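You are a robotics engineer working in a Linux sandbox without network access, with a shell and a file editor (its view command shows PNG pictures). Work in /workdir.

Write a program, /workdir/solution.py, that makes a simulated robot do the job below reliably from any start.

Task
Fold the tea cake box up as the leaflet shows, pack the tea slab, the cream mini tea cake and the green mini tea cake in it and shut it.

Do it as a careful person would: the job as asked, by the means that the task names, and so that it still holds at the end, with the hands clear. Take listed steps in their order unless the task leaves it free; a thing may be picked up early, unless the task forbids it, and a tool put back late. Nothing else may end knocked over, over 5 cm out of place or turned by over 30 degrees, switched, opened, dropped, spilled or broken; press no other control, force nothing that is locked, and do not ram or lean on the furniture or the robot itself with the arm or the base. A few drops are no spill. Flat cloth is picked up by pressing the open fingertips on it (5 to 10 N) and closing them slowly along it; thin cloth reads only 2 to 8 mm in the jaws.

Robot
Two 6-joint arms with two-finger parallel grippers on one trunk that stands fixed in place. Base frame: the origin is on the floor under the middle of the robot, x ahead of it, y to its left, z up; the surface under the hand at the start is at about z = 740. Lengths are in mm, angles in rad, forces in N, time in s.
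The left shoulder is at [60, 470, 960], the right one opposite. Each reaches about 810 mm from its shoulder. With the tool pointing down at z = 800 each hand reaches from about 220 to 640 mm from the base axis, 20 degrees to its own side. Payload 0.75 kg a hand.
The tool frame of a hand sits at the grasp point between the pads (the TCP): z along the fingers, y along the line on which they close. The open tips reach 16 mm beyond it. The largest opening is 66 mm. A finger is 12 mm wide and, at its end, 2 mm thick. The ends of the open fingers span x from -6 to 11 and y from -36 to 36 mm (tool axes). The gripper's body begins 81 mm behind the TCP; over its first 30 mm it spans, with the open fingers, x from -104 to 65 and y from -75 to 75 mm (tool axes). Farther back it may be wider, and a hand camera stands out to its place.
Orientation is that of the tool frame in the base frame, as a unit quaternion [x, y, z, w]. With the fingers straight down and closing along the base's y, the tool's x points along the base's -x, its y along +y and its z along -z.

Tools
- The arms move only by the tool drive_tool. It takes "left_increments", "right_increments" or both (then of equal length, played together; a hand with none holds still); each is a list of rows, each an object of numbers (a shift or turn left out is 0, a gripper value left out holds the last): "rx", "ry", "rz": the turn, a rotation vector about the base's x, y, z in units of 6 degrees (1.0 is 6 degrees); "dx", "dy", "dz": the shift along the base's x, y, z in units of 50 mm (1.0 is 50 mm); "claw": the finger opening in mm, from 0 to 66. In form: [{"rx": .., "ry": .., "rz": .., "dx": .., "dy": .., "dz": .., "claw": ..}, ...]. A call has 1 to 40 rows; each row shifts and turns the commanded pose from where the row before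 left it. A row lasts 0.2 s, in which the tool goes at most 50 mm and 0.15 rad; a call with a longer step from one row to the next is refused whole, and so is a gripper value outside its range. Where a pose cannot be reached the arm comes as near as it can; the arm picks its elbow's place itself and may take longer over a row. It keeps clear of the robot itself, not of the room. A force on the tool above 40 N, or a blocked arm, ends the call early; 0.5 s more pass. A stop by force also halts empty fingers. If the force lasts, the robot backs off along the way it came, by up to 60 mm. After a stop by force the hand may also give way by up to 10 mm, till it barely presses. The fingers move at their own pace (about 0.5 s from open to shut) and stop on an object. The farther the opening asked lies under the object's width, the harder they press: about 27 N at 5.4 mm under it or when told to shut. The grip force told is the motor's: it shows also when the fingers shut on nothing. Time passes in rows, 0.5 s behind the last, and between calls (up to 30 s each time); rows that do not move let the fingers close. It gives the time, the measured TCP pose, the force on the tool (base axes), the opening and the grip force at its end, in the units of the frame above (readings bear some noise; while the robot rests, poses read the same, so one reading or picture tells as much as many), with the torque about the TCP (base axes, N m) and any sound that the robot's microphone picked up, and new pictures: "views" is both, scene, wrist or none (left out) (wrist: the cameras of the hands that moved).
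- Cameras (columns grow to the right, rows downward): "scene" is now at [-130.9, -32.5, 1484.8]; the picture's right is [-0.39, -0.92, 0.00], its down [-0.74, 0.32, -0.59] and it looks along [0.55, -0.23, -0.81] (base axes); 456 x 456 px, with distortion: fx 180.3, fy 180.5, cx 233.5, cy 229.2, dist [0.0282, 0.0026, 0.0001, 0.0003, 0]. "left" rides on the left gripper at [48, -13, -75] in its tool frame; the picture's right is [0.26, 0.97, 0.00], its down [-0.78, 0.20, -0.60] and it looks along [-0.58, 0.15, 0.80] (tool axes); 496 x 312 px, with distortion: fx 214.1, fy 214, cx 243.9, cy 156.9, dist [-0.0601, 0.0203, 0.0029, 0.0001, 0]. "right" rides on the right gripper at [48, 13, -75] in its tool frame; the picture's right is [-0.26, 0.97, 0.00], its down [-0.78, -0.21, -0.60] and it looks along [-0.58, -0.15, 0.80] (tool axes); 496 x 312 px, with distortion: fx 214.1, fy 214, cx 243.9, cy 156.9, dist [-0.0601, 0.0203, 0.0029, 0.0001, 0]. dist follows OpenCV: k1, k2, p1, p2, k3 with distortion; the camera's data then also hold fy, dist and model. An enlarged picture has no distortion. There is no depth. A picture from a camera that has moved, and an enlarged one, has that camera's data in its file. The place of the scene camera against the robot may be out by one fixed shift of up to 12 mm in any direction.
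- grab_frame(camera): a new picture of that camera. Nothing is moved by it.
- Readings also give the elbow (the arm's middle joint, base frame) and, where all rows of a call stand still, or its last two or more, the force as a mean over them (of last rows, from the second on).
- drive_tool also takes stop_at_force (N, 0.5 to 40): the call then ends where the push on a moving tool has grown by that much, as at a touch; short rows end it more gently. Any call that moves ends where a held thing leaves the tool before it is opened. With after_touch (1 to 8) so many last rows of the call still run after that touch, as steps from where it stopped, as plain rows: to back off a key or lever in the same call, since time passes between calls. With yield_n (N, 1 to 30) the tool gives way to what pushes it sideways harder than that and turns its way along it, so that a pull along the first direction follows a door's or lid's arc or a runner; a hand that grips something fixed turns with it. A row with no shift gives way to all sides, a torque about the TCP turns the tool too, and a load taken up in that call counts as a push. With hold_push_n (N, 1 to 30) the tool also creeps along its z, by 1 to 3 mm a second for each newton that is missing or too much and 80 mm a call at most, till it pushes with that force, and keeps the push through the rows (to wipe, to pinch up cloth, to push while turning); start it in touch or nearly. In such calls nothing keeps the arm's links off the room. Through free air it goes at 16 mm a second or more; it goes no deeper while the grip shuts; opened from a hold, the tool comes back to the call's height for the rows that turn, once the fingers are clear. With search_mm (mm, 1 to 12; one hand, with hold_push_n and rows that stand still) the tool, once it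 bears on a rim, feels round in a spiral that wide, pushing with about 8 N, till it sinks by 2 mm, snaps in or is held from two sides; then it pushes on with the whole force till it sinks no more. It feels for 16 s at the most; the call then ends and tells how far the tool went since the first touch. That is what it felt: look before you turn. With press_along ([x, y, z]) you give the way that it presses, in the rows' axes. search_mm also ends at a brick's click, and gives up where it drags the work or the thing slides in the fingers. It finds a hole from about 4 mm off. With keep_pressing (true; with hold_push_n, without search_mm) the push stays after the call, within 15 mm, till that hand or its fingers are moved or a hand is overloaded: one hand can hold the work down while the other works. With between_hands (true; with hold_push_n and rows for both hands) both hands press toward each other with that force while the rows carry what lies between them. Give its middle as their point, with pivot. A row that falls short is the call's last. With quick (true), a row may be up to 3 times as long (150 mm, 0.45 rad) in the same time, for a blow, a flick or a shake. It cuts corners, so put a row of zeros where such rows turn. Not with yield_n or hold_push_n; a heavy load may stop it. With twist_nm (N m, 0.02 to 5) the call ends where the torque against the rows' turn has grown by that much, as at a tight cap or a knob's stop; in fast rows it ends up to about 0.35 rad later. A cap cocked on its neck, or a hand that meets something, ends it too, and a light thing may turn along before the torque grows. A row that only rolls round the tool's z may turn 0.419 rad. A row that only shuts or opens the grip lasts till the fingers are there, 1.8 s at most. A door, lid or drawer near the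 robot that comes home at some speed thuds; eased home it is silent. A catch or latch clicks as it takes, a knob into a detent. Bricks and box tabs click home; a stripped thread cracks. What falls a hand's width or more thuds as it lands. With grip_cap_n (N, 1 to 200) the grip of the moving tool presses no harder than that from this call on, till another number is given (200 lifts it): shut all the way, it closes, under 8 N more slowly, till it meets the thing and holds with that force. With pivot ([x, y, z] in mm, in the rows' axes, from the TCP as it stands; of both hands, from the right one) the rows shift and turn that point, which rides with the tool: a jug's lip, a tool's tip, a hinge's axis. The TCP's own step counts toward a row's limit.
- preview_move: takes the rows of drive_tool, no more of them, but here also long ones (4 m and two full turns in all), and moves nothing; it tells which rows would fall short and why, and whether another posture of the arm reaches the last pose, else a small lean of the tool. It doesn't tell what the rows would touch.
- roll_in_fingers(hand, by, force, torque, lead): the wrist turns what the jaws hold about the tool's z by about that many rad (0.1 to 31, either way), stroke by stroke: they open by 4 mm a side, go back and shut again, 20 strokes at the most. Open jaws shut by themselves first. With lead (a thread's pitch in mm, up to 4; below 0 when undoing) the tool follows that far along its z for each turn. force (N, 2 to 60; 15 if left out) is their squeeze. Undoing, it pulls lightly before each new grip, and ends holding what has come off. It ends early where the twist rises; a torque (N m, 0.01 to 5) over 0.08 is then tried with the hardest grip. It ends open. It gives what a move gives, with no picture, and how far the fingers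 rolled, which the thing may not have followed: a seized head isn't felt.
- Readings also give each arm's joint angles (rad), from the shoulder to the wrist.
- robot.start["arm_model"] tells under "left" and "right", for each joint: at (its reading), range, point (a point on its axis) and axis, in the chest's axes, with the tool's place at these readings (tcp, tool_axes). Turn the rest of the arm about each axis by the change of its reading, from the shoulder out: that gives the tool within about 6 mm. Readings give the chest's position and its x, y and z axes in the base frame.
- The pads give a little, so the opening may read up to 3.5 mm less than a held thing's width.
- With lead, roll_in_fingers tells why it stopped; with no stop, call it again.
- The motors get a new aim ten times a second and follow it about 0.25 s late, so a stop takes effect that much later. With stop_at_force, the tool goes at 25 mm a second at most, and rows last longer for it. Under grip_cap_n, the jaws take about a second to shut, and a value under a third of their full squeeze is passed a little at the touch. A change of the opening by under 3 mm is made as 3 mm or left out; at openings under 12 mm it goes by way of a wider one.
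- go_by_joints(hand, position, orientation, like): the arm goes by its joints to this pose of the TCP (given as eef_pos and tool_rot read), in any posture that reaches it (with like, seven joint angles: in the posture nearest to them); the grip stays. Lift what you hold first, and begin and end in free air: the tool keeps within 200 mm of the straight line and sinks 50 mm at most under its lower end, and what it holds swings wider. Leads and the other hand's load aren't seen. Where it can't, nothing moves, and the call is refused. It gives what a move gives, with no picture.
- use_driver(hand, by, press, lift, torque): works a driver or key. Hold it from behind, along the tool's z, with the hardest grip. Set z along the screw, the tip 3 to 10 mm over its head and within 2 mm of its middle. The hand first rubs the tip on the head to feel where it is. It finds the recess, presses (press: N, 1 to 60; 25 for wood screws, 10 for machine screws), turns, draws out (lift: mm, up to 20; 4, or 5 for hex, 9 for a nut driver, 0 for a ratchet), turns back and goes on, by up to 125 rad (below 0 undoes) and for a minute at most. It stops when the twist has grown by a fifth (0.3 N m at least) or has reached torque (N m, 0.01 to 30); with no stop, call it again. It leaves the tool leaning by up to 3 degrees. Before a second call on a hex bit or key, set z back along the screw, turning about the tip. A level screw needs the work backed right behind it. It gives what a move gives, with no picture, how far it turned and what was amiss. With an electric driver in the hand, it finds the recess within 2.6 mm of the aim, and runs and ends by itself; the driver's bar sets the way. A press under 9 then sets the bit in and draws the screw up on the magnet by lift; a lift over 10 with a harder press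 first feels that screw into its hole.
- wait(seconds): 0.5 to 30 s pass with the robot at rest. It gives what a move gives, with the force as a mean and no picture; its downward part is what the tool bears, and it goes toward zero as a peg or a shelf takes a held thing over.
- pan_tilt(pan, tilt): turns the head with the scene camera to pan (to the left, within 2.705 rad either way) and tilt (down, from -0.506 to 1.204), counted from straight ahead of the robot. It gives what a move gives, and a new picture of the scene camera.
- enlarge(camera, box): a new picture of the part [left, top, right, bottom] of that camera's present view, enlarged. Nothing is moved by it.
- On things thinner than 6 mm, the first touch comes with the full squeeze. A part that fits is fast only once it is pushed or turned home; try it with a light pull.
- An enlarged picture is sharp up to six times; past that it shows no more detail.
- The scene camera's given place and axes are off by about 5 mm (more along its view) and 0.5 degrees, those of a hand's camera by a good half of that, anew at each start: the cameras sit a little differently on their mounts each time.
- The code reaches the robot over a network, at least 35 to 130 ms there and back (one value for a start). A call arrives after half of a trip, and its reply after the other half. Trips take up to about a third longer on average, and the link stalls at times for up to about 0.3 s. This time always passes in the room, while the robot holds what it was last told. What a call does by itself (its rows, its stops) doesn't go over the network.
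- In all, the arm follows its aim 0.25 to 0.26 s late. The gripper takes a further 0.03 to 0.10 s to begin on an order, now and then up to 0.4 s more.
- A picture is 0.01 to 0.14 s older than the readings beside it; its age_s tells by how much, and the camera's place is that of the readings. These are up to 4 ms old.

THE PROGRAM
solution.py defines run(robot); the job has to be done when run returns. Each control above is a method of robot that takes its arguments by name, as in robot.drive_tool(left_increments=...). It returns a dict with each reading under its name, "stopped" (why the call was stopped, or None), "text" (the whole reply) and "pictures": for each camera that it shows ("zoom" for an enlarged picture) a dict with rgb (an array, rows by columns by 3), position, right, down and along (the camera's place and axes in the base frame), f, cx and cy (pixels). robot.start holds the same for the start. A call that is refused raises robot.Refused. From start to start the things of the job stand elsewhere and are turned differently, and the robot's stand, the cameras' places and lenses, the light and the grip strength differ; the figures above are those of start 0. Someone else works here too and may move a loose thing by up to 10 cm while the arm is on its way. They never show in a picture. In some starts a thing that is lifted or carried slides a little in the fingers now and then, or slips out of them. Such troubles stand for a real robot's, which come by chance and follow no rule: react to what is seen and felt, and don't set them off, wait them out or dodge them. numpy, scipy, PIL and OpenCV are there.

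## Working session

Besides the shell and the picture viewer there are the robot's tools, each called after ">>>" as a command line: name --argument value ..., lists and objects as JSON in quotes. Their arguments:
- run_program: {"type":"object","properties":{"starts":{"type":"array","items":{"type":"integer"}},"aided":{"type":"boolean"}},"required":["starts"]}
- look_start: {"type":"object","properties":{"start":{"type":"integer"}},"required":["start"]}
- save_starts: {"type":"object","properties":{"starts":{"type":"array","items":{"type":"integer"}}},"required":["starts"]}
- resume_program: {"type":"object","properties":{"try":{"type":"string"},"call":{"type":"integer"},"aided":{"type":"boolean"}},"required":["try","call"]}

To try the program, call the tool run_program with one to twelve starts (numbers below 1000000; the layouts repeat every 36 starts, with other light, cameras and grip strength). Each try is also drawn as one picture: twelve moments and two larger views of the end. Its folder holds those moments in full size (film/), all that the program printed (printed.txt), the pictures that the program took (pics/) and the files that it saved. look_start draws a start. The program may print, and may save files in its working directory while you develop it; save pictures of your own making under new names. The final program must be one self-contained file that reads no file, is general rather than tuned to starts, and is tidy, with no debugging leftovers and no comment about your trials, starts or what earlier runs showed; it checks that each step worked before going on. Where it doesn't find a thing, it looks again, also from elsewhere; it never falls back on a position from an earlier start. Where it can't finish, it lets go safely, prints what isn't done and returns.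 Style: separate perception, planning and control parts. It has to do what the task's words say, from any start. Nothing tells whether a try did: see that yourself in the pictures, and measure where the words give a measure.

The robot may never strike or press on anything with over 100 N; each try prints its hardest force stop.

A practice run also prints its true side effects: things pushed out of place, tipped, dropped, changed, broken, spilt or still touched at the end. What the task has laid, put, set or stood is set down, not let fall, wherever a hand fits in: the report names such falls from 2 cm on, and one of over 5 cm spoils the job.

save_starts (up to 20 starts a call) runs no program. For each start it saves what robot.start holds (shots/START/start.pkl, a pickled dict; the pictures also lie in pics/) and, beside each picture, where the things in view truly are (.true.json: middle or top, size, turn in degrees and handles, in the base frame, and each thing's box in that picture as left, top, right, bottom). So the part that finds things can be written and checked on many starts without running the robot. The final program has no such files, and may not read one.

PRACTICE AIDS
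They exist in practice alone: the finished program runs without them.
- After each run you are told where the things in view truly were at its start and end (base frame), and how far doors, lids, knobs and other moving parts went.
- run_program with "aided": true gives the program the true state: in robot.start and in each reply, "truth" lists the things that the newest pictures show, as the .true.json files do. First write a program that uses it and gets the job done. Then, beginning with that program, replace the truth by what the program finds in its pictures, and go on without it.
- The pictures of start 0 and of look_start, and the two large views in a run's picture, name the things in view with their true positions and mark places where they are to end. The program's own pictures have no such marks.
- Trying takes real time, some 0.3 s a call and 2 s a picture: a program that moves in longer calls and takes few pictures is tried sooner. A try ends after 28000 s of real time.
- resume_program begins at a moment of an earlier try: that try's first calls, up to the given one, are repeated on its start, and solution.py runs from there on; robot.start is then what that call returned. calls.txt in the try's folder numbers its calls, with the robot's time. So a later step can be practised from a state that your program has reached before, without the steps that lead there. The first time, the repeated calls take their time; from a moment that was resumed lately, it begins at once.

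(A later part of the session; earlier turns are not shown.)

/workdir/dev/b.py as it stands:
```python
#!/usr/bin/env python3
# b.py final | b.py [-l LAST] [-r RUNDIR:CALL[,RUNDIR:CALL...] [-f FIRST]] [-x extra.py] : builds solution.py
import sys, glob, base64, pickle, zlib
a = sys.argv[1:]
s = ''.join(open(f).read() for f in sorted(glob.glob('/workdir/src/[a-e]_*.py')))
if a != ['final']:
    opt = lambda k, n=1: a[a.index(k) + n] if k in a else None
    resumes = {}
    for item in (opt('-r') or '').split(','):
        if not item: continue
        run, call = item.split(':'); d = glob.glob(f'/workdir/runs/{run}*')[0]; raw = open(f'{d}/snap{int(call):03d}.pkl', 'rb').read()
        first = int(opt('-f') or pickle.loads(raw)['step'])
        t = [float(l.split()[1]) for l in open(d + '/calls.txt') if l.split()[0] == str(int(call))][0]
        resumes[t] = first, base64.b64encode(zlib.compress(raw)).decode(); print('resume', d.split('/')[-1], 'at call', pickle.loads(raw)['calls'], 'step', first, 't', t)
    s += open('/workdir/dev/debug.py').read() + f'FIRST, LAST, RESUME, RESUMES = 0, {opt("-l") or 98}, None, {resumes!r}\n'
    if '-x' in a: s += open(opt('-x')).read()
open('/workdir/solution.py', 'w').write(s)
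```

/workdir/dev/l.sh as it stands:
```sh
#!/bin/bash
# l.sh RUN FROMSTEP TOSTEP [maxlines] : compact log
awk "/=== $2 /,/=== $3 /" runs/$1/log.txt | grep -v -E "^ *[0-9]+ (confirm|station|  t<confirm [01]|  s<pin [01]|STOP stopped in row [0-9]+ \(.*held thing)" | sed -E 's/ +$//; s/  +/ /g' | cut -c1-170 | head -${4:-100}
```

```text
truly, parts that move: tea cake box right side turns from 90 (shut) to 0 (open) degrees: 0 at the start, 0 to 159.2 on the way, 89.8 at the end; tea cake box right back ear turns from 90 (shut) to 0 (open) degrees: 0 at the start, -65 to 172 on the way, 92.1 at the end; tea cake box right front ear turns from 90 (shut) to 0 (open) degrees: -0 at the start, -70.5 to 172 on the way, 89.6 at the end; tea cake box right lid wing turns from 90 (shut) to 0 (open) degrees: 0 at the start, 0 to 172 on the way, 93 at the end; tea cake box lid flap turns from 90 (shut) to 0 (open) degrees: 0 at the start, 0 to 122.2 on the way, 85.9 at the end; tea cake box back wall turns from 90 (shut) to 0 (open) degrees: -0 at the start, -0.6 to 90.6 on the way, 87.9 at the end; tea cake box lid turns from 90 (shut) to 0 (open) degrees: -0 at the start, -0.2 to 93.9 on the way, 93.9 at the end; tea cake box front wall turns from 90 (shut) to 0 (open) degrees: -0 at the start, -0.1 to 90.8 on the way, 89.5 at the end
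 39 bench 252 640 box [463.4 208.5   0.5]
The box is folded, packed and shut.
467 end t=1103 fw=89 top=77 inn=98 bw=87 lid=91 flap=86 FS=90 Ffe=90 Fbe=96 Fw=96 NS=88 Nfe=90 Nbe=96 Nw=94

start 55: the program ran to its end; ended at 1118 s after 478 calls; force stops 0; side effects: none; picture: runs/073_start55/film.png
truly, at the start (base frame, mm): tea cake box middle [393.0, 162.0, 741.0], turned -151.0 degrees; tea slab middle [532.0, -266.0, 750.0], turned 78.0 degrees; tea cake box inside top [394.0, 160.0, 743.0], turned -151.0 degrees; mini tea cake middle [437.0, -199.0, 750.0], turned 158.0 degrees; mini tea cake middle [322.0, -177.0, 750.0], turned -12.0 degrees; tea cake box right side middle [287.0, 103.0, 741.0], turned to 0.0 degrees (shut 90.0, open 0.0); tea cake box right back ear middle [331.0, 23.0, 741.0], turned to 0.0 degrees (shut 90.0, open 0.0); tea cake box right front ear middle [242.0, 184.0, 741.0], turned to -0.0 degrees (shut 90.0, open 0.0); tea cake box back wall middle [437.0, 81.0, 741.0], turned to -0.0 degrees (shut 90.0, open 0.0); tea cake box front wall middle [349.0, 242.0, 741.0], turned to -0.0 degrees (shut 90.0, open 0.0); tea cake box wall top middle [335.0, 267.0, 741.0], turned to -0.0 degrees (shut 90.0, open 0.0); tea cake box inner wall middle [322.0, 291.0, 741.0], turned to -0.0 degrees (shut 90.0, open 0.0); tea cake box right lid wing middle [384.0, -51.0, 741.0], turned to 0.0 degrees (shut 90.0, open 0.0); tea cake box lid middle [479.0, 5.0, 741.0], turned to -0.0 degrees (shut 90.0, open 0.0); tea cake box left side middle [500.0, 220.0, 741.0], turned to 0.0 degrees (shut 90.0, open 0.0); tea cake box left back ear middle [544.0, 140.0, 741.0], turned to 0.0 degrees (shut 90.0, open 0.0)
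truly, at the end (base frame, mm): tea cake box middle [389.0, 45.0, 741.0], turned 179.0 degrees; tea slab middle [400.0, 9.0, 753.0], turned -180.0 degrees; tea cake box inside top [389.0, 43.0, 743.0], turned 179.0 degrees; mini tea cake middle [429.0, 66.0, 753.0], turned 150.0 degrees; mini tea cake middle [350.0, 67.0, 753.0], turned -13.0 degrees; blue sample tube middle [478.0, -660.0, 803.0], turned -90.0 degrees; tea cake box wall top middle [390.0, 109.0, 792.0], turned to 78.9 degrees (shut 90.0, open 0.0); tea cake box front wall middle [390.0, 112.0, 767.0], turned to 89.5 degrees (shut 90.0, open 0.0); tea cake box inner wall middle [390.0, 105.0, 768.0], turned to 100.2 degrees (shut 90.0, open 0.0); tea cake box lid flap middle [390.0, 100.0, 768.0], turned to 86.4 degrees (shut 90.0, open 0.0); filling block middle [450.0, -720.0, 754.0], turned -90.0 degrees; tea cake box lid middle [389.0, 38.0, 790.0], turned to 93.4 degrees (shut 90.0, open 0.0); tea cake box right side middle [293.0, 47.0, 767.0], turned to 89.7 degrees (shut 90.0, open 0.0); tea cake box right lid wing middle [298.0, 42.0, 772.0], turned to 93.2 degrees (shut 90.0, open 0.0)
truly, parts that move: tea cake box right side turns from 90 (shut) to 0 (open) degrees: 0 at the start, 0 to 159.5 on the way, 89.7 at the end; tea cake box right back ear turns from 90 (shut) to 0 (open) degrees: 0 at the start, -67.4 to 172 on the way, 91.1 at the end; tea cake box right front ear turns from 90 (shut) to 0 (open) degrees: -0 at the start, -69.8 to 172 on the way, 89.6 at the end; tea cake box back wall turns from 90 (shut) to 0 (open) degrees: -0 at the start, -0.6 to 90.6 on the way, 87.7 at the end; tea cake box front wall turns from 90 (shut) to 0 (open) degrees: -0 at the start, -0.1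 to 90.7 on the way, 89.5 at the end; tea cake box wall top turns from 90 (shut) to 0 (open) degrees: -0 at the start, -3.3 to 81.5 on the way, 78.9 at the end; tea cake box inner wall turns from 90 (shut) to 0 (open) degrees: -0 at the start, -0.3 to 154.4 on the way, 100.2 at the end; tea cake box right lid wing turns from 90 (shut) to 0 (open) degrees: 0 at the start, 0 to 172 on the way, 93.2 at the end
 39 bench 248 640 box [394.2 162.8  28.7]
 66 TROUBLE the cream cake has moved
The box is folded, packed and shut.
478 end t=1118 fw=89 top=76 inn=98 bw=87 lid=102 flap=86 FS=90 Ffe=90 Fbe=95 Fw=96 NS=88 Nfe=90 Nbe=96 Nw=94

start 56: the program ran to its end; ended at 1060 s after 442 calls; force stops 0; side effects: none; picture: runs/073_start56/film.png
truly, at the start (base frame, mm): tea cake box middle [386.0, 143.0, 741.0], turned 162.0 degrees; tea slab middle [481.0, -311.0, 750.0], turned -140.0 degrees; tea cake box inside top [386.0, 141.0, 743.0], turned 162.0 degrees; mini tea cake middle [320.0, -348.0, 750.0], turned -62.0 degrees; mini tea cake middle [347.0, -201.0, 750.0], turned -55.0 degrees; tea cake box right back ear middle [243.0, 93.0, 741.0], turned to 0.0 degrees (shut 90.0, open 0.0); tea cake box back wall middle [358.0, 56.0, 741.0], turned to -0.0 degrees (shut 90.0, open 0.0); tea cake box right lid wing middle [226.0, 4.0, 741.0], turned to 0.0 degrees (shut 90.0, open 0.0); tea cake box lid middle [332.0, -27.0, 741.0], turned to -0.0 degrees (shut 90.0, open 0.0); tea cake box right side middle [270.0, 180.0, 741.0], turned to 0.0 degrees (shut 90.0, open 0.0); tea cake box lid flap middle [307.0, -105.0, 741.0], turned to 0.0 degrees (shut 90.0, open 0.0); tea cake box left lid wing middle [436.0, -63.0, 741.0], turned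 to 0.0 degrees (shut 90.0, open 0.0); leaflet middle [681.0, -150.0, 873.0], turned 90.0 degrees; tea cake box left back ear middle [474.0, 19.0, 741.0], turned to 0.0 degrees (shut 90.0, open 0.0); tea cake box left side middle [502.0, 106.0, 741.0], turned to 0.0 degrees (shut 90.0, open 0.0); tea cake box right front ear middle [298.0, 268.0, 741.0], turned to -0.0 degrees (shut 90.0, open 0.0)
truly, at the end (base frame, mm): tea cake box middle [394.0, 44.0, 741.0], turned 179.0 degrees; tea slab middle [406.0, 7.0, 753.0], turned -2.0 degrees; tea cake box inside top [394.0, 42.0, 743.0], turned 179.0 degrees; mini tea cake middle [432.0, 66.0, 753.0], turned -93.0 degrees; mini tea cake middle [355.0, 67.0, 753.0], turned -57.0 degrees; tea cake box wall top middle [395.0, 107.0, 792.0], turned to 80.9 degrees (shut 90.0, open 0.0); blue sample tube middle [428.0, -710.0, 803.0], turned -90.0 degrees; tea cake box front wall middle [395.0, 111.0, 767.0], turned to 89.5 degrees (shut 90.0, open 0.0); tea cake box inner wall middle [395.0, 104.0, 768.0], turned to 98.2 degrees (shut 90.0, open 0.0); tea cake box lid flap middle [395.0, 99.0, 768.0], turned to 86.2 degrees (shut 90.0, open 0.0); leaflet middle [702.0, 327.0, 873.0], turned -82.0 degrees; tea cake box lid middle [394.0, 37.0, 790.0], turned to 93.6 degrees (shut 90.0, open 0.0); tea cake box right side middle [297.0, 46.0, 767.0], turned to 89.8 degrees (shut 90.0, open 0.0); tea cake box right lid wing middle [303.0, 42.0, 771.0], turned to 93.3 degrees (shut 90.0, open 0.0); filling block middle [400.0, -770.0, 754.0], turned -90.0 degrees
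truly, parts that move: tea cake box right back ear turns from 90 (shut) to 0 (open) degrees: 0 at the start, -68.2 to 172 on the way, 91.4 at the end; tea cake box back wall turns from 90 (shut) to 0 (open) degrees: -0 at the start, -0.9 to 90.6 on the way, 87.7 at the end; tea cake box right lid wing turns from 90 (shut) to 0 (open) degrees: 0 at the start, 0 to 172 on the way, 93.3 at the end; tea cake box lid turns from 90 (shut) to 0 (open) degrees: -0 at the start, -0.2 to 94.5 on the way, 93.6 at the end; tea cake box right side turns from 90 (shut) to 0 (open) degrees: 0 at the start, 0 to 159.6 on the way, 89.8 at the end; tea cake box lid flap turns from 90 (shut) to 0 (open) degrees: 0 at the start, 0 to 122.4 on the way, 86.2 at the end; tea cake box left lid wing turns from 90 (shut) to 0 (open) degrees: 0 at the start, 0 to 172 on the way, 93.5 at the end; tea cake box left back ear turns from 90 (shut) to 0 (open) degrees: 0 at the start, -31.7 to 172 on the way, 91.4 at the end
 39 bench 230 584 box [384.2 145.6 -17.9]
The box is folded, packed and shut.
442 end t=1060 fw=89 top=77 inn=98 bw=87 lid=105 flap=86 FS=90 Ffe=90 Fbe=95 Fw=95 NS=88 Nfe=90 Nbe=96 Nw=94

start 57: the program ran to its end; ended at 1085 s after 442 calls; force stops 0; side effects: none; picture: runs/073_start57/film.png
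truly, at the start (base frame, mm): tea cake box middle [407.0, 131.0, 741.0], turned 172.0 degrees; tea slab middle [307.0, -337.0, 750.0], turned -142.0 degrees; tea cake box inside top [406.0, 129.0, 743.0], turned 172.0 degrees; mini tea cake middle [340.0, -213.0, 750.0], turned -74.0 degrees; mini tea cake middle [474.0, -299.0, 750.0], turned -26.0 degrees; tea cake box back wall middle [394.0, 40.0, 741.0], turned to -0.0 degrees (shut 90.0, open 0.0); tea cake box right back ear middle [274.0, 57.0, 741.0], turned to 0.0 degrees (shut 90.0, open 0.0); tea cake box right side middle [286.0, 147.0, 741.0], turned to 0.0 degrees (shut 90.0, open 0.0); tea cake box lid middle [383.0, -46.0, 741.0], turned to -0.0 degrees (shut 90.0, open 0.0); tea cake box right lid wing middle [273.0, -34.0, 741.0], turned to 0.0 degrees (shut 90.0, open 0.0); tea cake box front wall middle [419.0, 221.0, 741.0], turned to -0.0 degrees (shut 90.0, open 0.0); tea cake box right front ear middle [299.0, 239.0, 741.0], turned to -0.0 degrees (shut 90.0, open 0.0); tea cake box lid flap middle [371.0, -127.0, 741.0], turned to 0.0 degrees (shut 90.0, open 0.0); tea cake box left back ear middle [515.0, 24.0, 741.0], turned to 0.0 degrees (shut 90.0, open 0.0); tea cake box wall top middle [423.0, 250.0, 741.0], turned to -0.0 degrees (shut 90.0, open 0.0); tea cake box left side middle [527.0, 114.0, 741.0], turned to 0.0 degrees (shut 90.0, open 0.0)
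truly, at the end (base frame, mm): tea cake box middle [392.0, 43.0, 741.0], turned 177.0 degrees; tea slab middle [399.0, 5.0, 753.0], turned -3.0 degrees; tea cake box inside top [392.0, 42.0, 743.0], turned 177.0 degrees; mini tea cake middle [429.0, 63.0, 753.0], turned -75.0 degrees; mini tea cake middle [353.0, 70.0, 753.0], turned -27.0 degrees; blue sample tube middle [428.0, -660.0, 803.0], turned -90.0 degrees; tea cake box wall top middle [395.0, 107.0, 792.0], turned to 82.0 degrees (shut 90.0, open 0.0); leaflet middle [668.0, 402.0, 873.0], turned -81.0 degrees; tea cake box front wall middle [395.0, 110.0, 767.0], turned to 89.5 degrees (shut 90.0, open 0.0); tea cake box inner wall middle [395.0, 103.0, 768.0], turned to 97.1 degrees (shut 90.0, open 0.0); tea cake box lid flap middle [395.0, 98.0, 766.0], turned to 85.1 degrees (shut 90.0, open 0.0); filling block middle [400.0, -720.0, 754.0], turned -90.0 degrees; tea cake box lid middle [392.0, 36.0, 789.0], turned to 94.6 degrees (shut 90.0, open 0.0); tea cake box right side middle [296.0, 48.0, 767.0], turned to 89.8 degrees (shut 90.0, open 0.0); tea cake box right lid wing middle [301.0, 43.0, 770.0], turned to 93.0 degrees (shut 90.0, open 0.0)
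truly, parts that move: tea cake box back wall turns from 90 (shut) to 0 (open) degrees: -0 at the start, -0.6 to 90.5 on the way, 87.7 at the end; tea cake box right back ear turns from 90 (shut) to 0 (open) degrees: 0 at the start, -58.8 to 172 on the way, 89.9 at the end; tea cake box right side turns from 90 (shut) to 0 (open) degrees: 0 at the start, 0 to 156.3 on the way, 89.8 at the end; tea cake box lid turns from 90 (shut) to 0 (open) degrees: -0 at the start, -0.3 to 94.8 on the way, 94.6 at the end; tea cake box right lid wing turns from 90 (shut) to 0 (open) degrees: 0 at the start, -0.1 to 172 on the way, 93 at the end; tea cake box front wall turns from 90 (shut) to 0 (open) degrees: -0 at the start, -0.1 to 90.8 on the way, 89.5 at the end; tea cake box right front ear turns from 90 (shut) to 0 (open) degrees: -0 at the start, -58.9 to 172 on the way, 89.6 at the end; tea cake box lid flap turns from 90 (shut) to 0 (open) degrees: 0 at the start, 0 to 121.6 on the way, 85.1 at the end
 39 bench 232 588 box [404.1 136.6  -7.1]
The box is folded, packed and shut.
442 end t=1084 fw=89 top=77 inn=98 bw=87 lid=102 flap=86 FS=90 Ffe=90 Fbe=94 Fw=96 NS=88 Nfe=90 Nbe=95 Nw=94

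start 58: the program ran to its end; ended at 999 s after 421 calls; force stops 0; side effects: none; picture: runs/073_start58/film.png
truly, at the start (base frame, mm): tea cake box middle [403.0, 85.0, 741.0], turned -165.0 degrees; tea slab middle [521.0, -406.0, 750.0], turned -136.0 degrees; tea cake box inside top [404.0, 83.0, 743.0], turned -165.0 degrees; mini tea cake middle [316.0, -314.0, 750.0], turned 39.0 degrees; mini tea cake middle [540.0, -305.0, 750.0], turned 10.0 degrees; tea cake box right back ear middle [309.0, -34.0, 741.0], turned to 0.0 degrees (shut 90.0, open 0.0); tea cake box back wall middle [427.0, -4.0, 741.0], turned to -0.0 degrees (shut 90.0, open 0.0); tea cake box right side middle [286.0, 54.0, 741.0], turned to 0.0 degrees (shut 90.0, open 0.0); tea cake box right lid wing middle [343.0, -119.0, 741.0], turned to 0.0 degrees (shut 90.0, open 0.0); tea cake box lid middle [449.0, -88.0, 741.0], turned to -0.0 degrees (shut 90.0, open 0.0); tea cake box right front ear middle [262.0, 143.0, 741.0], turned to -0.0 degrees (shut 90.0, open 0.0); tea cake box front wall middle [380.0, 174.0, 741.0], turned to -0.0 degrees (shut 90.0, open 0.0); tea cake box left back ear middle [544.0, 28.0, 741.0], turned to 0.0 degrees (shut 90.0, open 0.0); tea cake box wall top middle [373.0, 201.0, 741.0], turned to -0.0 degrees (shut 90.0, open 0.0); tea cake box lid flap middle [470.0, -167.0, 741.0], turned to 0.0 degrees (shut 90.0, open 0.0); tea cake box left side middle [521.0, 116.0, 741.0], turned to 0.0 degrees (shut 90.0, open 0.0)
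truly, at the end (base frame, mm): tea cake box middle [388.0, 50.0, 741.0], turned 179.0 degrees; tea slab middle [395.0, 16.0, 753.0], turned 179.0 degrees; tea cake box inside top [388.0, 48.0, 743.0], turned 179.0 degrees; mini tea cake middle [427.0, 72.0, 753.0], turned 9.0 degrees; mini tea cake middle [349.0, 74.0, 753.0], turned 9.0 degrees; tea cake box wall top middle [390.0, 113.0, 792.0], turned to 83.5 degrees (shut 90.0, open 0.0); tea cake box front wall middle [390.0, 116.0, 767.0], turned to 89.5 degrees (shut 90.0, open 0.0); tea cake box inner wall middle [390.0, 109.0, 768.0], turned to 95.6 degrees (shut 90.0, open 0.0); tea cake box lid flap middle [389.0, 105.0, 769.0], turned to 86.8 degrees (shut 90.0, open 0.0); tea cake box lid middle [388.0, 43.0, 791.0], turned to 93.0 degrees (shut 90.0, open 0.0); tea cake box right side middle [292.0, 52.0, 767.0], turned to 89.8 degrees (shut 90.0, open 0.0); tea cake box right lid wing middle [297.0, 48.0, 772.0], turned to 92.8 degrees (shut 90.0, open 0.0); blue sample tube middle [478.0, -760.0, 803.0], turned -90.0 degrees
truly, parts that move: tea cake box right back ear turns from 90 (shut) to 0 (open) degrees: 0 at the start, -66.2 to 172 on the way, 92.3 at the end; tea cake box back wall turns from 90 (shut) to 0 (open) degrees: -0 at the start, -0.6 to 90.6 on the way, 87.8 at the end; tea cake box right side turns from 90 (shut) to 0 (open) degrees: 0 at the start, 0 to 159.7 on the way, 89.8 at the end; tea cake box right lid wing turns from 90 (shut) to 0 (open) degrees: 0 at the start, 0 to 172 on the way, 92.8 at the end; tea cake box lid turns from 90 (shut) to 0 (open) degrees: -0 at the start, -0.2 to 93 on the way, 93 at the end; tea cake box right front ear turns from 90 (shut) to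 0 (open) degrees: -0 at the start, -73.3 to 172 on the way, 89.6 at the end; tea cake box front wall turns from 90 (shut) to 0 (open) degrees: -0 at the start, -0.1 to 90.6 on the way, 89.5 at the end; tea cake box left back ear turns from 90 (shut) to 0 (open) degrees: 0 at the start, -39.6 to 172 on the way, 92.3 at the end
 39 bench 252 636 box [407.8  83.4  14.4]
358 TROUBLE the green cake slipped out of the fingers
The box is folded, packed and shut.
421 end t=999 fw=89 top=77 inn=98 bw=87 lid=91 flap=86 FS=90 Ffe=90 Fbe=95 Fw=95 NS=88 Nfe=90 Nbe=96 Nw=93

start 59: the program ran to its end; ended at 1114 s after 461 calls; force stops 0; side effects: none; picture: runs/073_start59/film.png
truly, at the start (base frame, mm): tea cake box middle [403.0, 178.0, 741.0], turned 171.0 degrees; tea slab middle [491.0, -254.0, 750.0], turned 152.0 degrees; tea cake box inside top [403.0, 177.0, 743.0], turned 171.0 degrees; mini tea cake middle [294.0, -248.0, 750.0], turned 84.0 degrees; mini tea cake middle [313.0, -334.0, 750.0], turned 148.0 degrees; tea cake box right lid wing middle [266.0, 16.0, 741.0], turned to 0.0 degrees (shut 90.0, open 0.0); tea cake box right back ear middle [269.0, 107.0, 741.0], turned to 0.0 degrees (shut 90.0, open 0.0); tea cake box lid middle [376.0, 2.0, 741.0], turned to -0.0 degrees (shut 90.0, open 0.0); tea cake box back wall middle [389.0, 88.0, 741.0], turned to -0.0 degrees (shut 90.0, open 0.0); tea cake box lid flap middle [363.0, -79.0, 741.0], turned to 0.0 degrees (shut 90.0, open 0.0); tea cake box right side middle [283.0, 197.0, 741.0], turned to 0.0 degrees (shut 90.0, open 0.0); leaflet middle [681.0, -150.0, 873.0], turned 90.0 degrees; tea cake box left lid wing middle [484.0, -18.0, 741.0], turned to 0.0 degrees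 (shut 90.0, open 0.0); tea cake box left back ear middle [509.0, 69.0, 741.0], turned to 0.0 degrees (shut 90.0, open 0.0); tea cake box right front ear middle [298.0, 289.0, 741.0], turned to -0.0 degrees (shut 90.0, open 0.0); tea cake box left side middle [524.0, 159.0, 741.0], turned to 0.0 degrees (shut 90.0, open 0.0)
truly, at the end (base frame, mm): tea cake box middle [390.0, 48.0, 741.0], turned 179.0 degrees; tea slab middle [398.0, 9.0, 753.0], turned 179.0 degrees; tea cake box inside top [390.0, 46.0, 743.0], turned 179.0 degrees; mini tea cake middle [427.0, 73.0, 753.0], turned 54.0 degrees; mini tea cake middle [350.0, 71.0, 753.0], turned 149.0 degrees; tea cake box wall top middle [390.0, 111.0, 792.0], turned to 80.1 degrees (shut 90.0, open 0.0); leaflet middle [655.0, 360.0, 873.0], turned -84.0 degrees; tea cake box front wall middle [390.0, 115.0, 767.0], turned to 89.5 degrees (shut 90.0, open 0.0); blue sample tube middle [428.0, -710.0, 803.0], turned -90.0 degrees; tea cake box inner wall middle [390.0, 108.0, 768.0], turned to 98.9 degrees (shut 90.0, open 0.0); tea cake box lid flap middle [390.0, 103.0, 770.0], turned to 86.9 degrees (shut 90.0, open 0.0); tea cake box lid middle [389.0, 41.0, 791.0], turned to 92.8 degrees (shut 90.0, open 0.0); tea cake box right lid wing middle [299.0, 45.0, 773.0], turned to 93.3 degrees (shut 90.0, open 0.0); tea cake box right side middle [293.0, 49.0, 767.0], turned to 89.5 degrees (shut 90.0, open 0.0)
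truly, parts that move: tea cake box right lid wing turns from 90 (shut) to 0 (open) degrees: 0 at the start, 0 to 172 on the way, 93.3 at the end; tea cake box right back ear turns from 90 (shut) to 0 (open) degrees: 0 at the start, -48.4 to 172 on the way, 89.4 at the end; tea cake box lid turns from 90 (shut) to 0 (open) degrees: -0 at the start, -0.2 to 92.9 on the way, 92.8 at the end; tea cake box back wall turns from 90 (shut) to 0 (open) degrees: -0 at the start, -0.6 to 90.5 on the way, 87.5 at the end; tea cake box lid flap turns from 90 (shut) to 0 (open) degrees: 0 at the start, 0 to 121.5 on the way, 86.9 at the end; tea cake box right side turns from 90 (shut) to 0 (open) degrees: 0 at the start, 0 to 153.5 on the way, 89.5 at the end; tea cake box left lid wing turns from 90 (shut) to 0 (open) degrees: 0 at the start, 0 to 172 on the way, 93.8 at the end; tea cake box left back ear turns from 90 (shut) to 0 (open) degrees: 0 at the start, -33.1 to 172 on the way, 89.4 at the end
 39 bench 236 540 box [405.8 180.8  -9. ]
The box is folded, packed and shut.
461 end t=1114 fw=89 top=76 inn=98 bw=87 lid=102 flap=86 FS=91 Ffe=90 Fbe=95 Fw=97 NS=88 Nfe=90 Nbe=96 Nw=94

start 60: the program ran to its end; ended at 1079 s after 468 calls; force stops 0; side effects: none; picture: runs/073_start60/film.png
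truly, at the start (base frame, mm): tea cake box middle [438.0, 161.0, 741.0], turned 162.0 degrees; tea slab middle [562.0, -249.0, 750.0], turned -104.0 degrees; tea cake box inside top [438.0, 159.0, 743.0], turned 162.0 degrees; mini tea cake middle [468.0, -304.0, 750.0], turned 99.0 degrees; mini tea cake middle [536.0, -130.0, 750.0], turned 5.0 degrees; tea cake box lid flap middle [356.0, -86.0, 741.0], turned to 0.0 degrees (shut 90.0, open 0.0); tea cake box right back ear middle [294.0, 113.0, 741.0], turned to 0.0 degrees (shut 90.0, open 0.0); tea cake box right side middle [323.0, 199.0, 741.0], turned to 0.0 degrees (shut 90.0, open 0.0); tea cake box left lid wing middle [486.0, -46.0, 741.0], turned to 0.0 degrees (shut 90.0, open 0.0); tea cake box lid middle [382.0, -8.0, 741.0], turned to -0.0 degrees (shut 90.0, open 0.0); tea cake box back wall middle [409.0, 74.0, 741.0], turned to -0.0 degrees (shut 90.0, open 0.0); tea cake box right lid wing middle [276.0, 24.0, 741.0], turned to 0.0 degrees (shut 90.0, open 0.0); tea cake box right front ear middle [352.0, 287.0, 741.0], turned to -0.0 degrees (shut 90.0, open 0.0); tea cake box front wall middle [467.0, 248.0, 741.0], turned to -0.0 degrees (shut 90.0, open 0.0); tea cake box left back ear middle [525.0, 36.0, 741.0], turned to 0.0 degrees (shut 90.0, open 0.0); tea cake box wall top middle [476.0, 275.0, 741.0], turned to -0.0 degrees (shut 90.0, open 0.0)
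truly, at the end (base frame, mm): tea cake box middle [388.0, 47.0, 741.0], turned 179.0 degrees; tea slab middle [397.0, 12.0, 753.0], turned -1.0 degrees; tea cake box inside top [388.0, 45.0, 743.0], turned 179.0 degrees; mini tea cake middle [426.0, 67.0, 753.0], turned 84.0 degrees; mini tea cake middle [350.0, 68.0, 753.0], turned 20.0 degrees; tea cake box wall top middle [389.0, 110.0, 792.0], turned to 81.7 degrees (shut 90.0, open 0.0); tea cake box front wall middle [389.0, 114.0, 767.0], turned to 89.5 degrees (shut 90.0, open 0.0); tea cake box inner wall middle [389.0, 106.0, 768.0], turned to 97.4 degrees (shut 90.0, open 0.0); tea cake box lid flap middle [389.0, 102.0, 767.0], turned to 85.8 degrees (shut 90.0, open 0.0); blue sample tube middle [478.0, -710.0, 803.0], turned -90.0 degrees; tea cake box lid middle [388.0, 40.0, 790.0], turned to 94.0 degrees (shut 90.0, open 0.0); tea cake box right side middle [291.0, 49.0, 767.0], turned to 89.7 degrees (shut 90.0, open 0.0); tea cake box right lid wing middle [297.0, 44.0, 771.0], turned to 92.8 degrees (shut 90.0, open 0.0); leaflet middle [742.0, 356.0, 873.0], turned -79.0 degrees; tea cake box back wall middle [387.0, -21.0, 767.0], turned to 87.7 degrees (shut 90.0, open 0.0)
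truly, parts that move: tea cake box lid flap turns from 90 (shut) to 0 (open) degrees: 0 at the start, 0 to 123.8 on the way, 85.8 at the end; tea cake box right back ear turns from 90 (shut) to 0 (open) degrees: 0 at the start, -62.5 to 172 on the way, 91.1 at the end; tea cake box right side turns from 90 (shut) to 0 (open) degrees: 0 at the start, 0 to 157.4 on the way, 89.7 at the end; tea cake box left lid wing turns from 90 (shut) to 0 (open) degrees: 0 at the start, 0 to 172 on the way, 92.9 at the end; tea cake box lid turns from 90 (shut) to 0 (open) degrees: -0 at the start, -0.3 to 94.1 on the way, 94 at the end; tea cake box back wall turns from 90 (shut) to 0 (open) degrees: -0 at the start, -0.5 to 90.6 on the way, 87.7 at the end; tea cake box right lid wing turns from 90 (shut) to 0 (open) degrees: 0 at the start, 0 to 172 on the way, 92.8 at the end; tea cake box right front ear turns from 90 (shut) to 0 (open) degrees: -0 at the start, -62.5 to 172 on the way, 89.6 at the end
 39 bench 244 632 box [436.6 155.1 -18.6]
366 TROUBLE the tea slab has moved
The box is folded, packed and shut.
468 end t=1079 fw=89 top=76 inn=98 bw=87 lid=101 flap=86 FS=90 Ffe=90 Fbe=95 Fw=96 NS=89 Nfe=90 Nbe=96 Nw=94
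```

```bash
cd /workdir && for d in runs/073_start*; do n=$(basename $d); echo "--- $n $(dev/l.sh $n 12 13 | grep -E ' pry | bite |t<look' | sed -E 's/ +/ /g' | grep -oE 'box=\[[^]]*\]|flap=[0-9]+' | tr '\n' ' ')"; done; python3 dev/b.py final; python3 -c "
import ast,sys
s=open('solution.py').read(); t=ast.parse(s)
import re
names=set(n.id for n in ast.walk(t) if isinstance(n,ast.Name) and isinstance(n.ctx,ast.Load))|set(n.attr for n in ast.walk(t) if isinstance(n,ast.Attribute) and isinstance(n.ctx,ast.Load))
for n in ast.walk(t):
    if isinstance(n,(ast.FunctionDef,ast.ClassDef)) and n.name not in names and not n.name.startswith('__'): print('unused def',n.name)
    if isinstance(n,ast.Name) and isinstance(n.ctx,ast.Store) and n.id not in names and n.id!='_': print('unused name',n.id,n.lineno)
    if isinstance(n,ast.Attribute) and isinstance(n.ctx,ast.Store) and n.attr not in names: print('unused attr',n.attr,n.lineno)
"; grep -nE "truth|open\(|print\(|pickle|debug|TODO" solution.py; grep -n "#" solution.py | grep -v -- "-----" | cut -c1-150; md5sum solution.py
```

```text
--- 073_start49 flap=13 flap=15 flap=25 flap=12 flap=65 box=[462, 126, 2] 
--- 073_start50 flap=9 flap=12 flap=17 flap=27 flap=12 flap=66 box=[420, 133, 2] 
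--- 073_start51 flap=9 box=[425, 129, 0] flap=11 flap=15 flap=31 flap=21 flap=66 
--- 073_start52 flap=12 flap=15 box=[421, 127, 0] flap=21 flap=4 flap=66 
--- 073_start53 flap=11 box=[462, 129, 1] flap=16 flap=23 flap=6 flap=65 
--- 073_start54 flap=16 box=[425, 122, 0] flap=26 flap=10 flap=65 
--- 073_start55 flap=14 flap=16 flap=23 flap=34 box=[421, 128, 2] flap=20 flap=64 
--- 073_start56 flap=12 box=[419, 128, 1] flap=14 flap=18 flap=26 flap=10 flap=66 
--- 073_start57 flap=16 box=[414, 125, 0] flap=21 flap=29 flap=9 flap=65 
--- 073_start58 flap=14 box=[423, 130, 1] flap=20 flap=32 flap=16 flap=67 
--- 073_start59 flap=12 box=[411, 123, 0] flap=20 flap=29 flap=11 flap=65 
--- 073_start60 flap=12 box=[419, 134, 1] flap=15 flap=20 flap=31 flap=21 flap=66 
unused def run
2078:            print(f'Stopped, because {trouble}. Not done:', '; '.join(what for what, *_ in steps[number:]))
2080:    print('The box is folded, packed and shut.')
18:# Geometry: the arms, the box and the tea
27:TIP, HEEL, PADS = np.array([(3, 0, 16), (-1.5, 0, 16), (3, 0, 14)])  # points of the fingers' end, in the tool frame
294:        self.packed_in = None  # the box, as it stood when this piece was last seen in it
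308:# Perception
747:# Planning
750:PLATE_EDGE, PLATE_TOP = 185, 833  # the robot's own base plate
751:GRIP_HEIGHT = 9  # of the pads over the underside of a piece of tea
752:HOLD = 18  # the push that pins the blank down
754:FRONT_HINGE, BACK_HINGE, LID_HINGE = vec(66.5, 1.4), vec(-66.5, 1.4), vec(-66.5, 51.9)  # (y, z) on the shut box
755:RIDGE = (-82, 60)  # where a fingertip presses the top of the front wall
759:LID_STATES = [dict(zip(('back wall', 'lid', 'flap'), folds))  # shut, sprung open, raised, lifted and flat
761:FLOOR_GAP = (0, 4)  # a place on the floor that the packed tea leaves free
764:STATIONS = {  # the room that each piece of work needs about the middle of the box, and where both hands reach it
835:# The inner wall's crease is first softened with a finger on the front wall, or the creases beside it would give.
893:# How a piece of tea is moved: the tool's axes at both ends, the pose that the piece gets, and how high it is carried.
901:    LANE = -262  # the blank keeps to the left of this y
911:        self.closer = NONE  # how far the stations are shifted toward an arm that has fallen short
1035:# Control
1240:        self.pins = {}  # the hands that hold the box down, and where
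1241:        self.load = None  # the tea in the right hand: where it lay, how it was taken and how high it is carried
1242:        self.lid_radius = None  # how far from its crease the right hand touches the lid
1766:# The job
4896fad1da0cf4b16191262b783a1146  solution.py
```

>>> run_program --starts '[26,27,28,29,30,31,32,33,34,35]' --aided false

```text
start 26: the program ran to its end; ended at 1188 s after 508 calls; force stops 0; side effects: none; picture: runs/074_start26/film.png
truly, at the start (base frame, mm): tea cake box middle [309.0, 154.0, 741.0], turned -176.0 degrees; tea slab middle [382.0, -253.0, 750.0], turned -114.0 degrees; tea cake box inside top [309.0, 152.0, 743.0], turned -176.0 degrees; mini tea cake middle [274.0, -247.0, 750.0], turned 125.0 degrees; mini tea cake middle [512.0, -167.0, 750.0], turned -32.0 degrees; tea cake box back wall middle [316.0, 62.0, 741.0], turned to -0.0 degrees (shut 90.0, open 0.0); tea cake box lid flap middle [329.0, -106.0, 741.0], turned to 0.0 degrees (shut 90.0, open 0.0); tea cake box left back ear middle [437.0, 72.0, 741.0], turned to 0.0 degrees (shut 90.0, open 0.0); tea cake box left side middle [430.0, 163.0, 741.0], turned to 0.0 degrees (shut 90.0, open 0.0); tea cake box lid middle [323.0, -24.0, 741.0], turned to -0.0 degrees (shut 90.0, open 0.0); tea cake box left lid wing middle [433.0, -18.0, 741.0], turned to 0.0 degrees (shut 90.0, open 0.0); tea cake box front wall middle [302.0, 245.0, 741.0], turned to -0.0 degrees (shut 90.0, open 0.0); tea cake box right lid wing middle [213.0, -35.0, 741.0], turned to 0.0 degrees (shut 90.0, open 0.0); tea cake box left front ear middle [423.0, 256.0, 741.0], turned to -0.0 degrees (shut 90.0, open 0.0); tea cake box wall top middle [300.0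, 274.0, 741.0], turned to -0.0 degrees (shut 90.0, open 0.0); tea cake box inner wall middle [297.0, 301.0, 741.0], turned to -0.0 degrees (shut 90.0, open 0.0)
truly, at the end (base frame, mm): tea cake box middle [386.0, 49.0, 741.0], turned 178.0 degrees; tea slab middle [396.0, 11.0, 753.0], turned 179.0 degrees; tea cake box inside top [386.0, 48.0, 743.0], turned 178.0 degrees; mini tea cake middle [421.0, 71.0, 753.0], turned 108.0 degrees; mini tea cake middle [346.0, 75.0, 753.0], turned -36.0 degrees; tea cake box wall top middle [388.0, 113.0, 792.0], turned to 79.9 degrees (shut 90.0, open 0.0); blue sample tube middle [428.0, -710.0, 803.0], turned -90.0 degrees; tea cake box front wall middle [388.0, 116.0, 767.0], turned to 89.5 degrees (shut 90.0, open 0.0); tea cake box inner wall middle [387.0, 109.0, 768.0], turned to 99.2 degrees (shut 90.0, open 0.0); tea cake box lid flap middle [387.0, 105.0, 765.0], turned to 85.0 degrees (shut 90.0, open 0.0); leaflet middle [707.0, 323.0, 873.0], turned -97.0 degrees; tea cake box lid middle [385.0, 42.0, 789.0], turned to 94.8 degrees (shut 90.0, open 0.0); tea cake box right side middle [289.0, 52.0, 767.0], turned to 89.8 degrees (shut 90.0, open 0.0); tea cake box right lid wing middle [294.0, 47.0, 770.0], turned to 92.8 degrees (shut 90.0, open 0.0); filling block middle [400.0, -770.0, 754.0], turned -90.0 degrees
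truly, parts that move: tea cake box back wall turns from 90 (shut) to 0 (open) degrees: -0 at the start, -0.8 to 90.5 on the way, 87.7 at the end; tea cake box lid flap turns from 90 (shut) to 0 (open) degrees: 0 at the start, 0 to 125.6 on the way, 85 at the end; tea cake box left back ear turns from 90 (shut) to 0 (open) degrees: 0 at the start, -35.7 to 172 on the way, 90.6 at the end; tea cake box left side turns from 90 (shut) to 0 (open) degrees: 0 at the start, 0 to 149.9 on the way, 89.8 at the end; tea cake box lid turns from 90 (shut) to 0 (open) degrees: -0 at the start, -0.2 to 94.8 on the way, 94.8 at the end; tea cake box left lid wing turns from 90 (shut) to 0 (open) degrees: 0 at the start, 0 to 172 on the way, 93.4 at the end; tea cake box front wall turns from 90 (shut) to 0 (open) degrees: -0 at the start, -0.1 to 90.7 on the way, 89.5 at the end; tea cake box right lid wing turns from 90 (shut) to 0 (open) degrees: 0 at the start, 0 to 172 on the way, 92.8 at the end
The box is folded, packed and shut.

start 27: the program ran to its end; ended at 1107 s after 469 calls; force stops 0; side effects: none; picture: runs/074_start27/film.png
truly, at the start (base frame, mm): tea cake box middle [377.0, 225.0, 741.0], turned 148.0 degrees; tea slab middle [455.0, -183.0, 750.0], turned -147.0 degrees; tea cake box inside top [376.0, 224.0, 743.0], turned 148.0 degrees; mini tea cake middle [289.0, -265.0, 750.0], turned 35.0 degrees; mini tea cake middle [338.0, -163.0, 750.0], turned 23.0 degrees; tea cake box lid middle [282.0, 74.0, 741.0], turned to -0.0 degrees (shut 90.0, open 0.0); tea cake box left lid wing middle [375.0, 13.0, 741.0], turned to 0.0 degrees (shut 90.0, open 0.0); tea cake box back wall middle [328.0, 147.0, 741.0], turned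 to -0.0 degrees (shut 90.0, open 0.0); tea cake box left back ear middle [431.0, 83.0, 741.0], turned to 0.0 degrees (shut 90.0, open 0.0); tea cake box lid flap middle [239.0, 4.0, 741.0], turned to 0.0 degrees (shut 90.0, open 0.0); tea cake box left side middle [480.0, 161.0, 741.0], turned to 0.0 degrees (shut 90.0, open 0.0); tea cake box right back ear middle [225.0, 212.0, 741.0], turned to 0.0 degrees (shut 90.0, open 0.0); tea cake box right side middle [274.0, 289.0, 741.0], turned to 0.0 degrees (shut 90.0, open 0.0); tea cake box front wall middle [425.0, 303.0, 741.0], turned to -0.0 degrees (shut 90.0, open 0.0); tea cake box left front ear middle [529.0, 239.0, 741.0], turned to -0.0 degrees (shut 90.0, open 0.0); tea cake box wall top middle [440.0, 327.0, 741.0], turned to -0.0 degrees (shut 90.0, open 0.0)
truly, at the end (base frame, mm): tea cake box middle [379.0, 40.0, 741.0], turned 179.0 degrees; tea slab middle [389.0, 0.0, 753.0], turned 180.0 degrees; tea cake box inside top [379.0, 38.0, 743.0], turned 179.0 degrees; mini tea cake middle [416.0, 63.0, 753.0], turned 4.0 degrees; mini tea cake middle [339.0, 62.0, 753.0], turned 22.0 degrees; blue sample tube middle [428.0, -660.0, 803.0], turned -90.0 degrees; tea cake box wall top middle [381.0, 103.0, 792.0], turned to 80.9 degrees (shut 90.0, open 0.0); tea cake box front wall middle [381.0, 106.0, 767.0], turned to 89.5 degrees (shut 90.0, open 0.0); leaflet middle [674.0, 391.0, 873.0], turned -76.0 degrees; tea cake box inner wall middle [381.0, 99.0, 768.0], turned to 98.2 degrees (shut 90.0, open 0.0); tea cake box lid flap middle [381.0, 95.0, 765.0], turned to 84.6 degrees (shut 90.0, open 0.0); filling block middle [400.0, -720.0, 754.0], turned -90.0 degrees; tea cake box lid middle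 [379.0, 33.0, 788.0], turned to 95.1 degrees (shut 90.0, open 0.0); tea cake box right side middle [283.0, 42.0, 767.0], turned to 89.8 degrees (shut 90.0, open 0.0); tea cake box right lid wing middle [288.0, 37.0, 770.0], turned to 92.7 degrees (shut 90.0, open 0.0); tea cake box back wall middle [378.0, -28.0, 767.0], turned to 87.7 degrees (shut 90.0, open 0.0)
truly, parts that move: tea cake box lid turns from 90 (shut) to 0 (open) degrees: -0 at the start, -0.2 to 95.1 on the way, 95.1 at the end; tea cake box left lid wing turns from 90 (shut) to 0 (open) degrees: 0 at the start, 0 to 172 on the way, 92.8 at the end; tea cake box back wall turns from 90 (shut) to 0 (open) degrees: -0 at the start, -0.6 to 90.5 on the way, 87.7 at the end; tea cake box left back ear turns from 90 (shut) to 0 (open) degrees: 0 at the start, -31.4 to 172 on the way, 90 at the end; tea cake box lid flap turns from 90 (shut) to 0 (open) degrees: 0 at the start, 0 to 121.6 on the way, 84.6 at the end; tea cake box left side turns from 90 (shut) to 0 (open) degrees: 0 at the start, 0 to 148.8 on the way, 88.8 at the end; tea cake box right back ear turns from 90 (shut) to 0 (open) degrees: 0 at the start, -51.1 to 172 on the way, 90 at the end; tea cake box right side turns from 90 (shut) to 0 (open) degrees: 0 at the start, 0 to 154.2 on the way, 89.8 at the end
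The box is folded, packed and shut.

start 28: the program ran to its end; ended at 1126 s after 473 calls; force stops 0; side effects: none; picture: runs/074_start28/film.png
truly, at the start (base frame, mm): tea cake box middle [365.0, 133.0, 741.0], turned 156.0 degrees; tea slab middle [444.0, -162.0, 750.0], turned 105.0 degrees; tea cake box inside top [365.0, 132.0, 743.0], turned 156.0 degrees; mini tea cake middle [299.0, -320.0, 750.0], turned -49.0 degrees; mini tea cake middle [347.0, -216.0, 750.0], turned -56.0 degrees; tea cake box back wall middle [327.0, 50.0, 741.0], turned to -0.0 degrees (shut 90.0, open 0.0); tea cake box lid middle [291.0, -29.0, 741.0], turned to -0.0 degrees (shut 90.0, open 0.0); tea cake box right back ear middle [217.0, 101.0, 741.0], turned to 0.0 degrees (shut 90.0, open 0.0); tea cake box right side middle [255.0, 184.0, 741.0], turned to 0.0 degrees (shut 90.0, open 0.0); tea cake box left back ear middle [438.0, 0.0, 741.0], turned to 0.0 degrees (shut 90.0, open 0.0); tea cake box left side middle [476.0, 83.0, 741.0], turned to 0.0 degrees (shut 90.0, open 0.0); tea cake box front wall middle [403.0, 217.0, 741.0], turned to -0.0 degrees (shut 90.0, open 0.0); tea cake box left lid wing middle [391.0, -77.0, 741.0], turned to 0.0 degrees (shut 90.0, open 0.0); tea cake box wall top middle [415.0, 243.0, 741.0], turned to -0.0 degrees (shut 90.0, open 0.0); tea cake box right front ear middle [293.0, 268.0, 741.0], turned to -0.0 degrees (shut 90.0, open 0.0); tea cake box left front ear middle [514.0, 167.0, 741.0], turned to -0.0 degrees (shut 90.0, open 0.0)
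truly, at the end (base frame, mm): tea cake box middle [382.0, 43.0, 741.0], turned 179.0 degrees; tea slab middle [390.0, 6.0, 753.0], turned 179.0 degrees; tea cake box inside top [382.0, 42.0, 743.0], turned 179.0 degrees; mini tea cake middle [421.0, 66.0, 753.0], turned -79.0 degrees; mini tea cake middle [342.0, 64.0, 753.0], turned -56.0 degrees; blue sample tube middle [378.0, -660.0, 803.0], turned -90.0 degrees; leaflet middle [653.0, 351.0, 873.0], turned -86.0 degrees; tea cake box wall top middle [383.0, 107.0, 792.0], turned to 81.5 degrees (shut 90.0, open 0.0); tea cake box front wall middle [383.0, 110.0, 767.0], turned to 89.5 degrees (shut 90.0, open 0.0); tea cake box inner wall middle [383.0, 103.0, 768.0], turned to 97.6 degrees (shut 90.0, open 0.0); tea cake box lid flap middle [383.0, 98.0, 765.0], turned to 84.5 degrees (shut 90.0, open 0.0); filling block middle [350.0, -720.0, 754.0], turned -90.0 degrees; tea cake box lid middle [382.0, 36.0, 788.0], turned to 95.2 degrees (shut 90.0, open 0.0); tea cake box right side middle [285.0, 45.0, 767.0], turned to 89.8 degrees (shut 90.0, open 0.0); tea cake box right lid wing middle [291.0, 40.0, 770.0], turned to 92.9 degrees (shut 90.0, open 0.0); tea cake box back wall middle [381.0, -24.0, 767.0], turned to 87.7 degrees (shut 90.0, open 0.0)
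truly, parts that move: tea cake box back wall turns from 90 (shut) to 0 (open) degrees: -0 at the start, -0.5 to 90.5 on the way, 87.7 at the end; tea cake box lid turns from 90 (shut) to 0 (open) degrees: -0 at the start, -0.2 to 95.4 on the way, 95.2 at the end; tea cake box right back ear turns from 90 (shut) to 0 (open) degrees: 0 at the start, -65.5 to 172 on the way, 89.9 at the end; tea cake box right side turns from 90 (shut) to 0 (open) degrees: 0 at the start, 0 to 158.3 on the way, 89.8 at the end; tea cake box left back ear turns from 90 (shut) to 0 (open) degrees: 0 at the start, -35.2 to 172 on the way, 89.9 at the end; tea cake box left side turns from 90 (shut) to 0 (open) degrees: 0 at the start, 0 to 149.9 on the way, 88.8 at the end; tea cake box front wall turns from 90 (shut) to 0 (open) degrees: -0 at the start, -0.1 to 91.3 on the way, 89.5 at the end; tea cake box left lid wing turns from 90 (shut) to 0 (open) degrees: 0 at the start, 0 to 172 on the way, 93.4 at the end
The box is folded, packed and shut.

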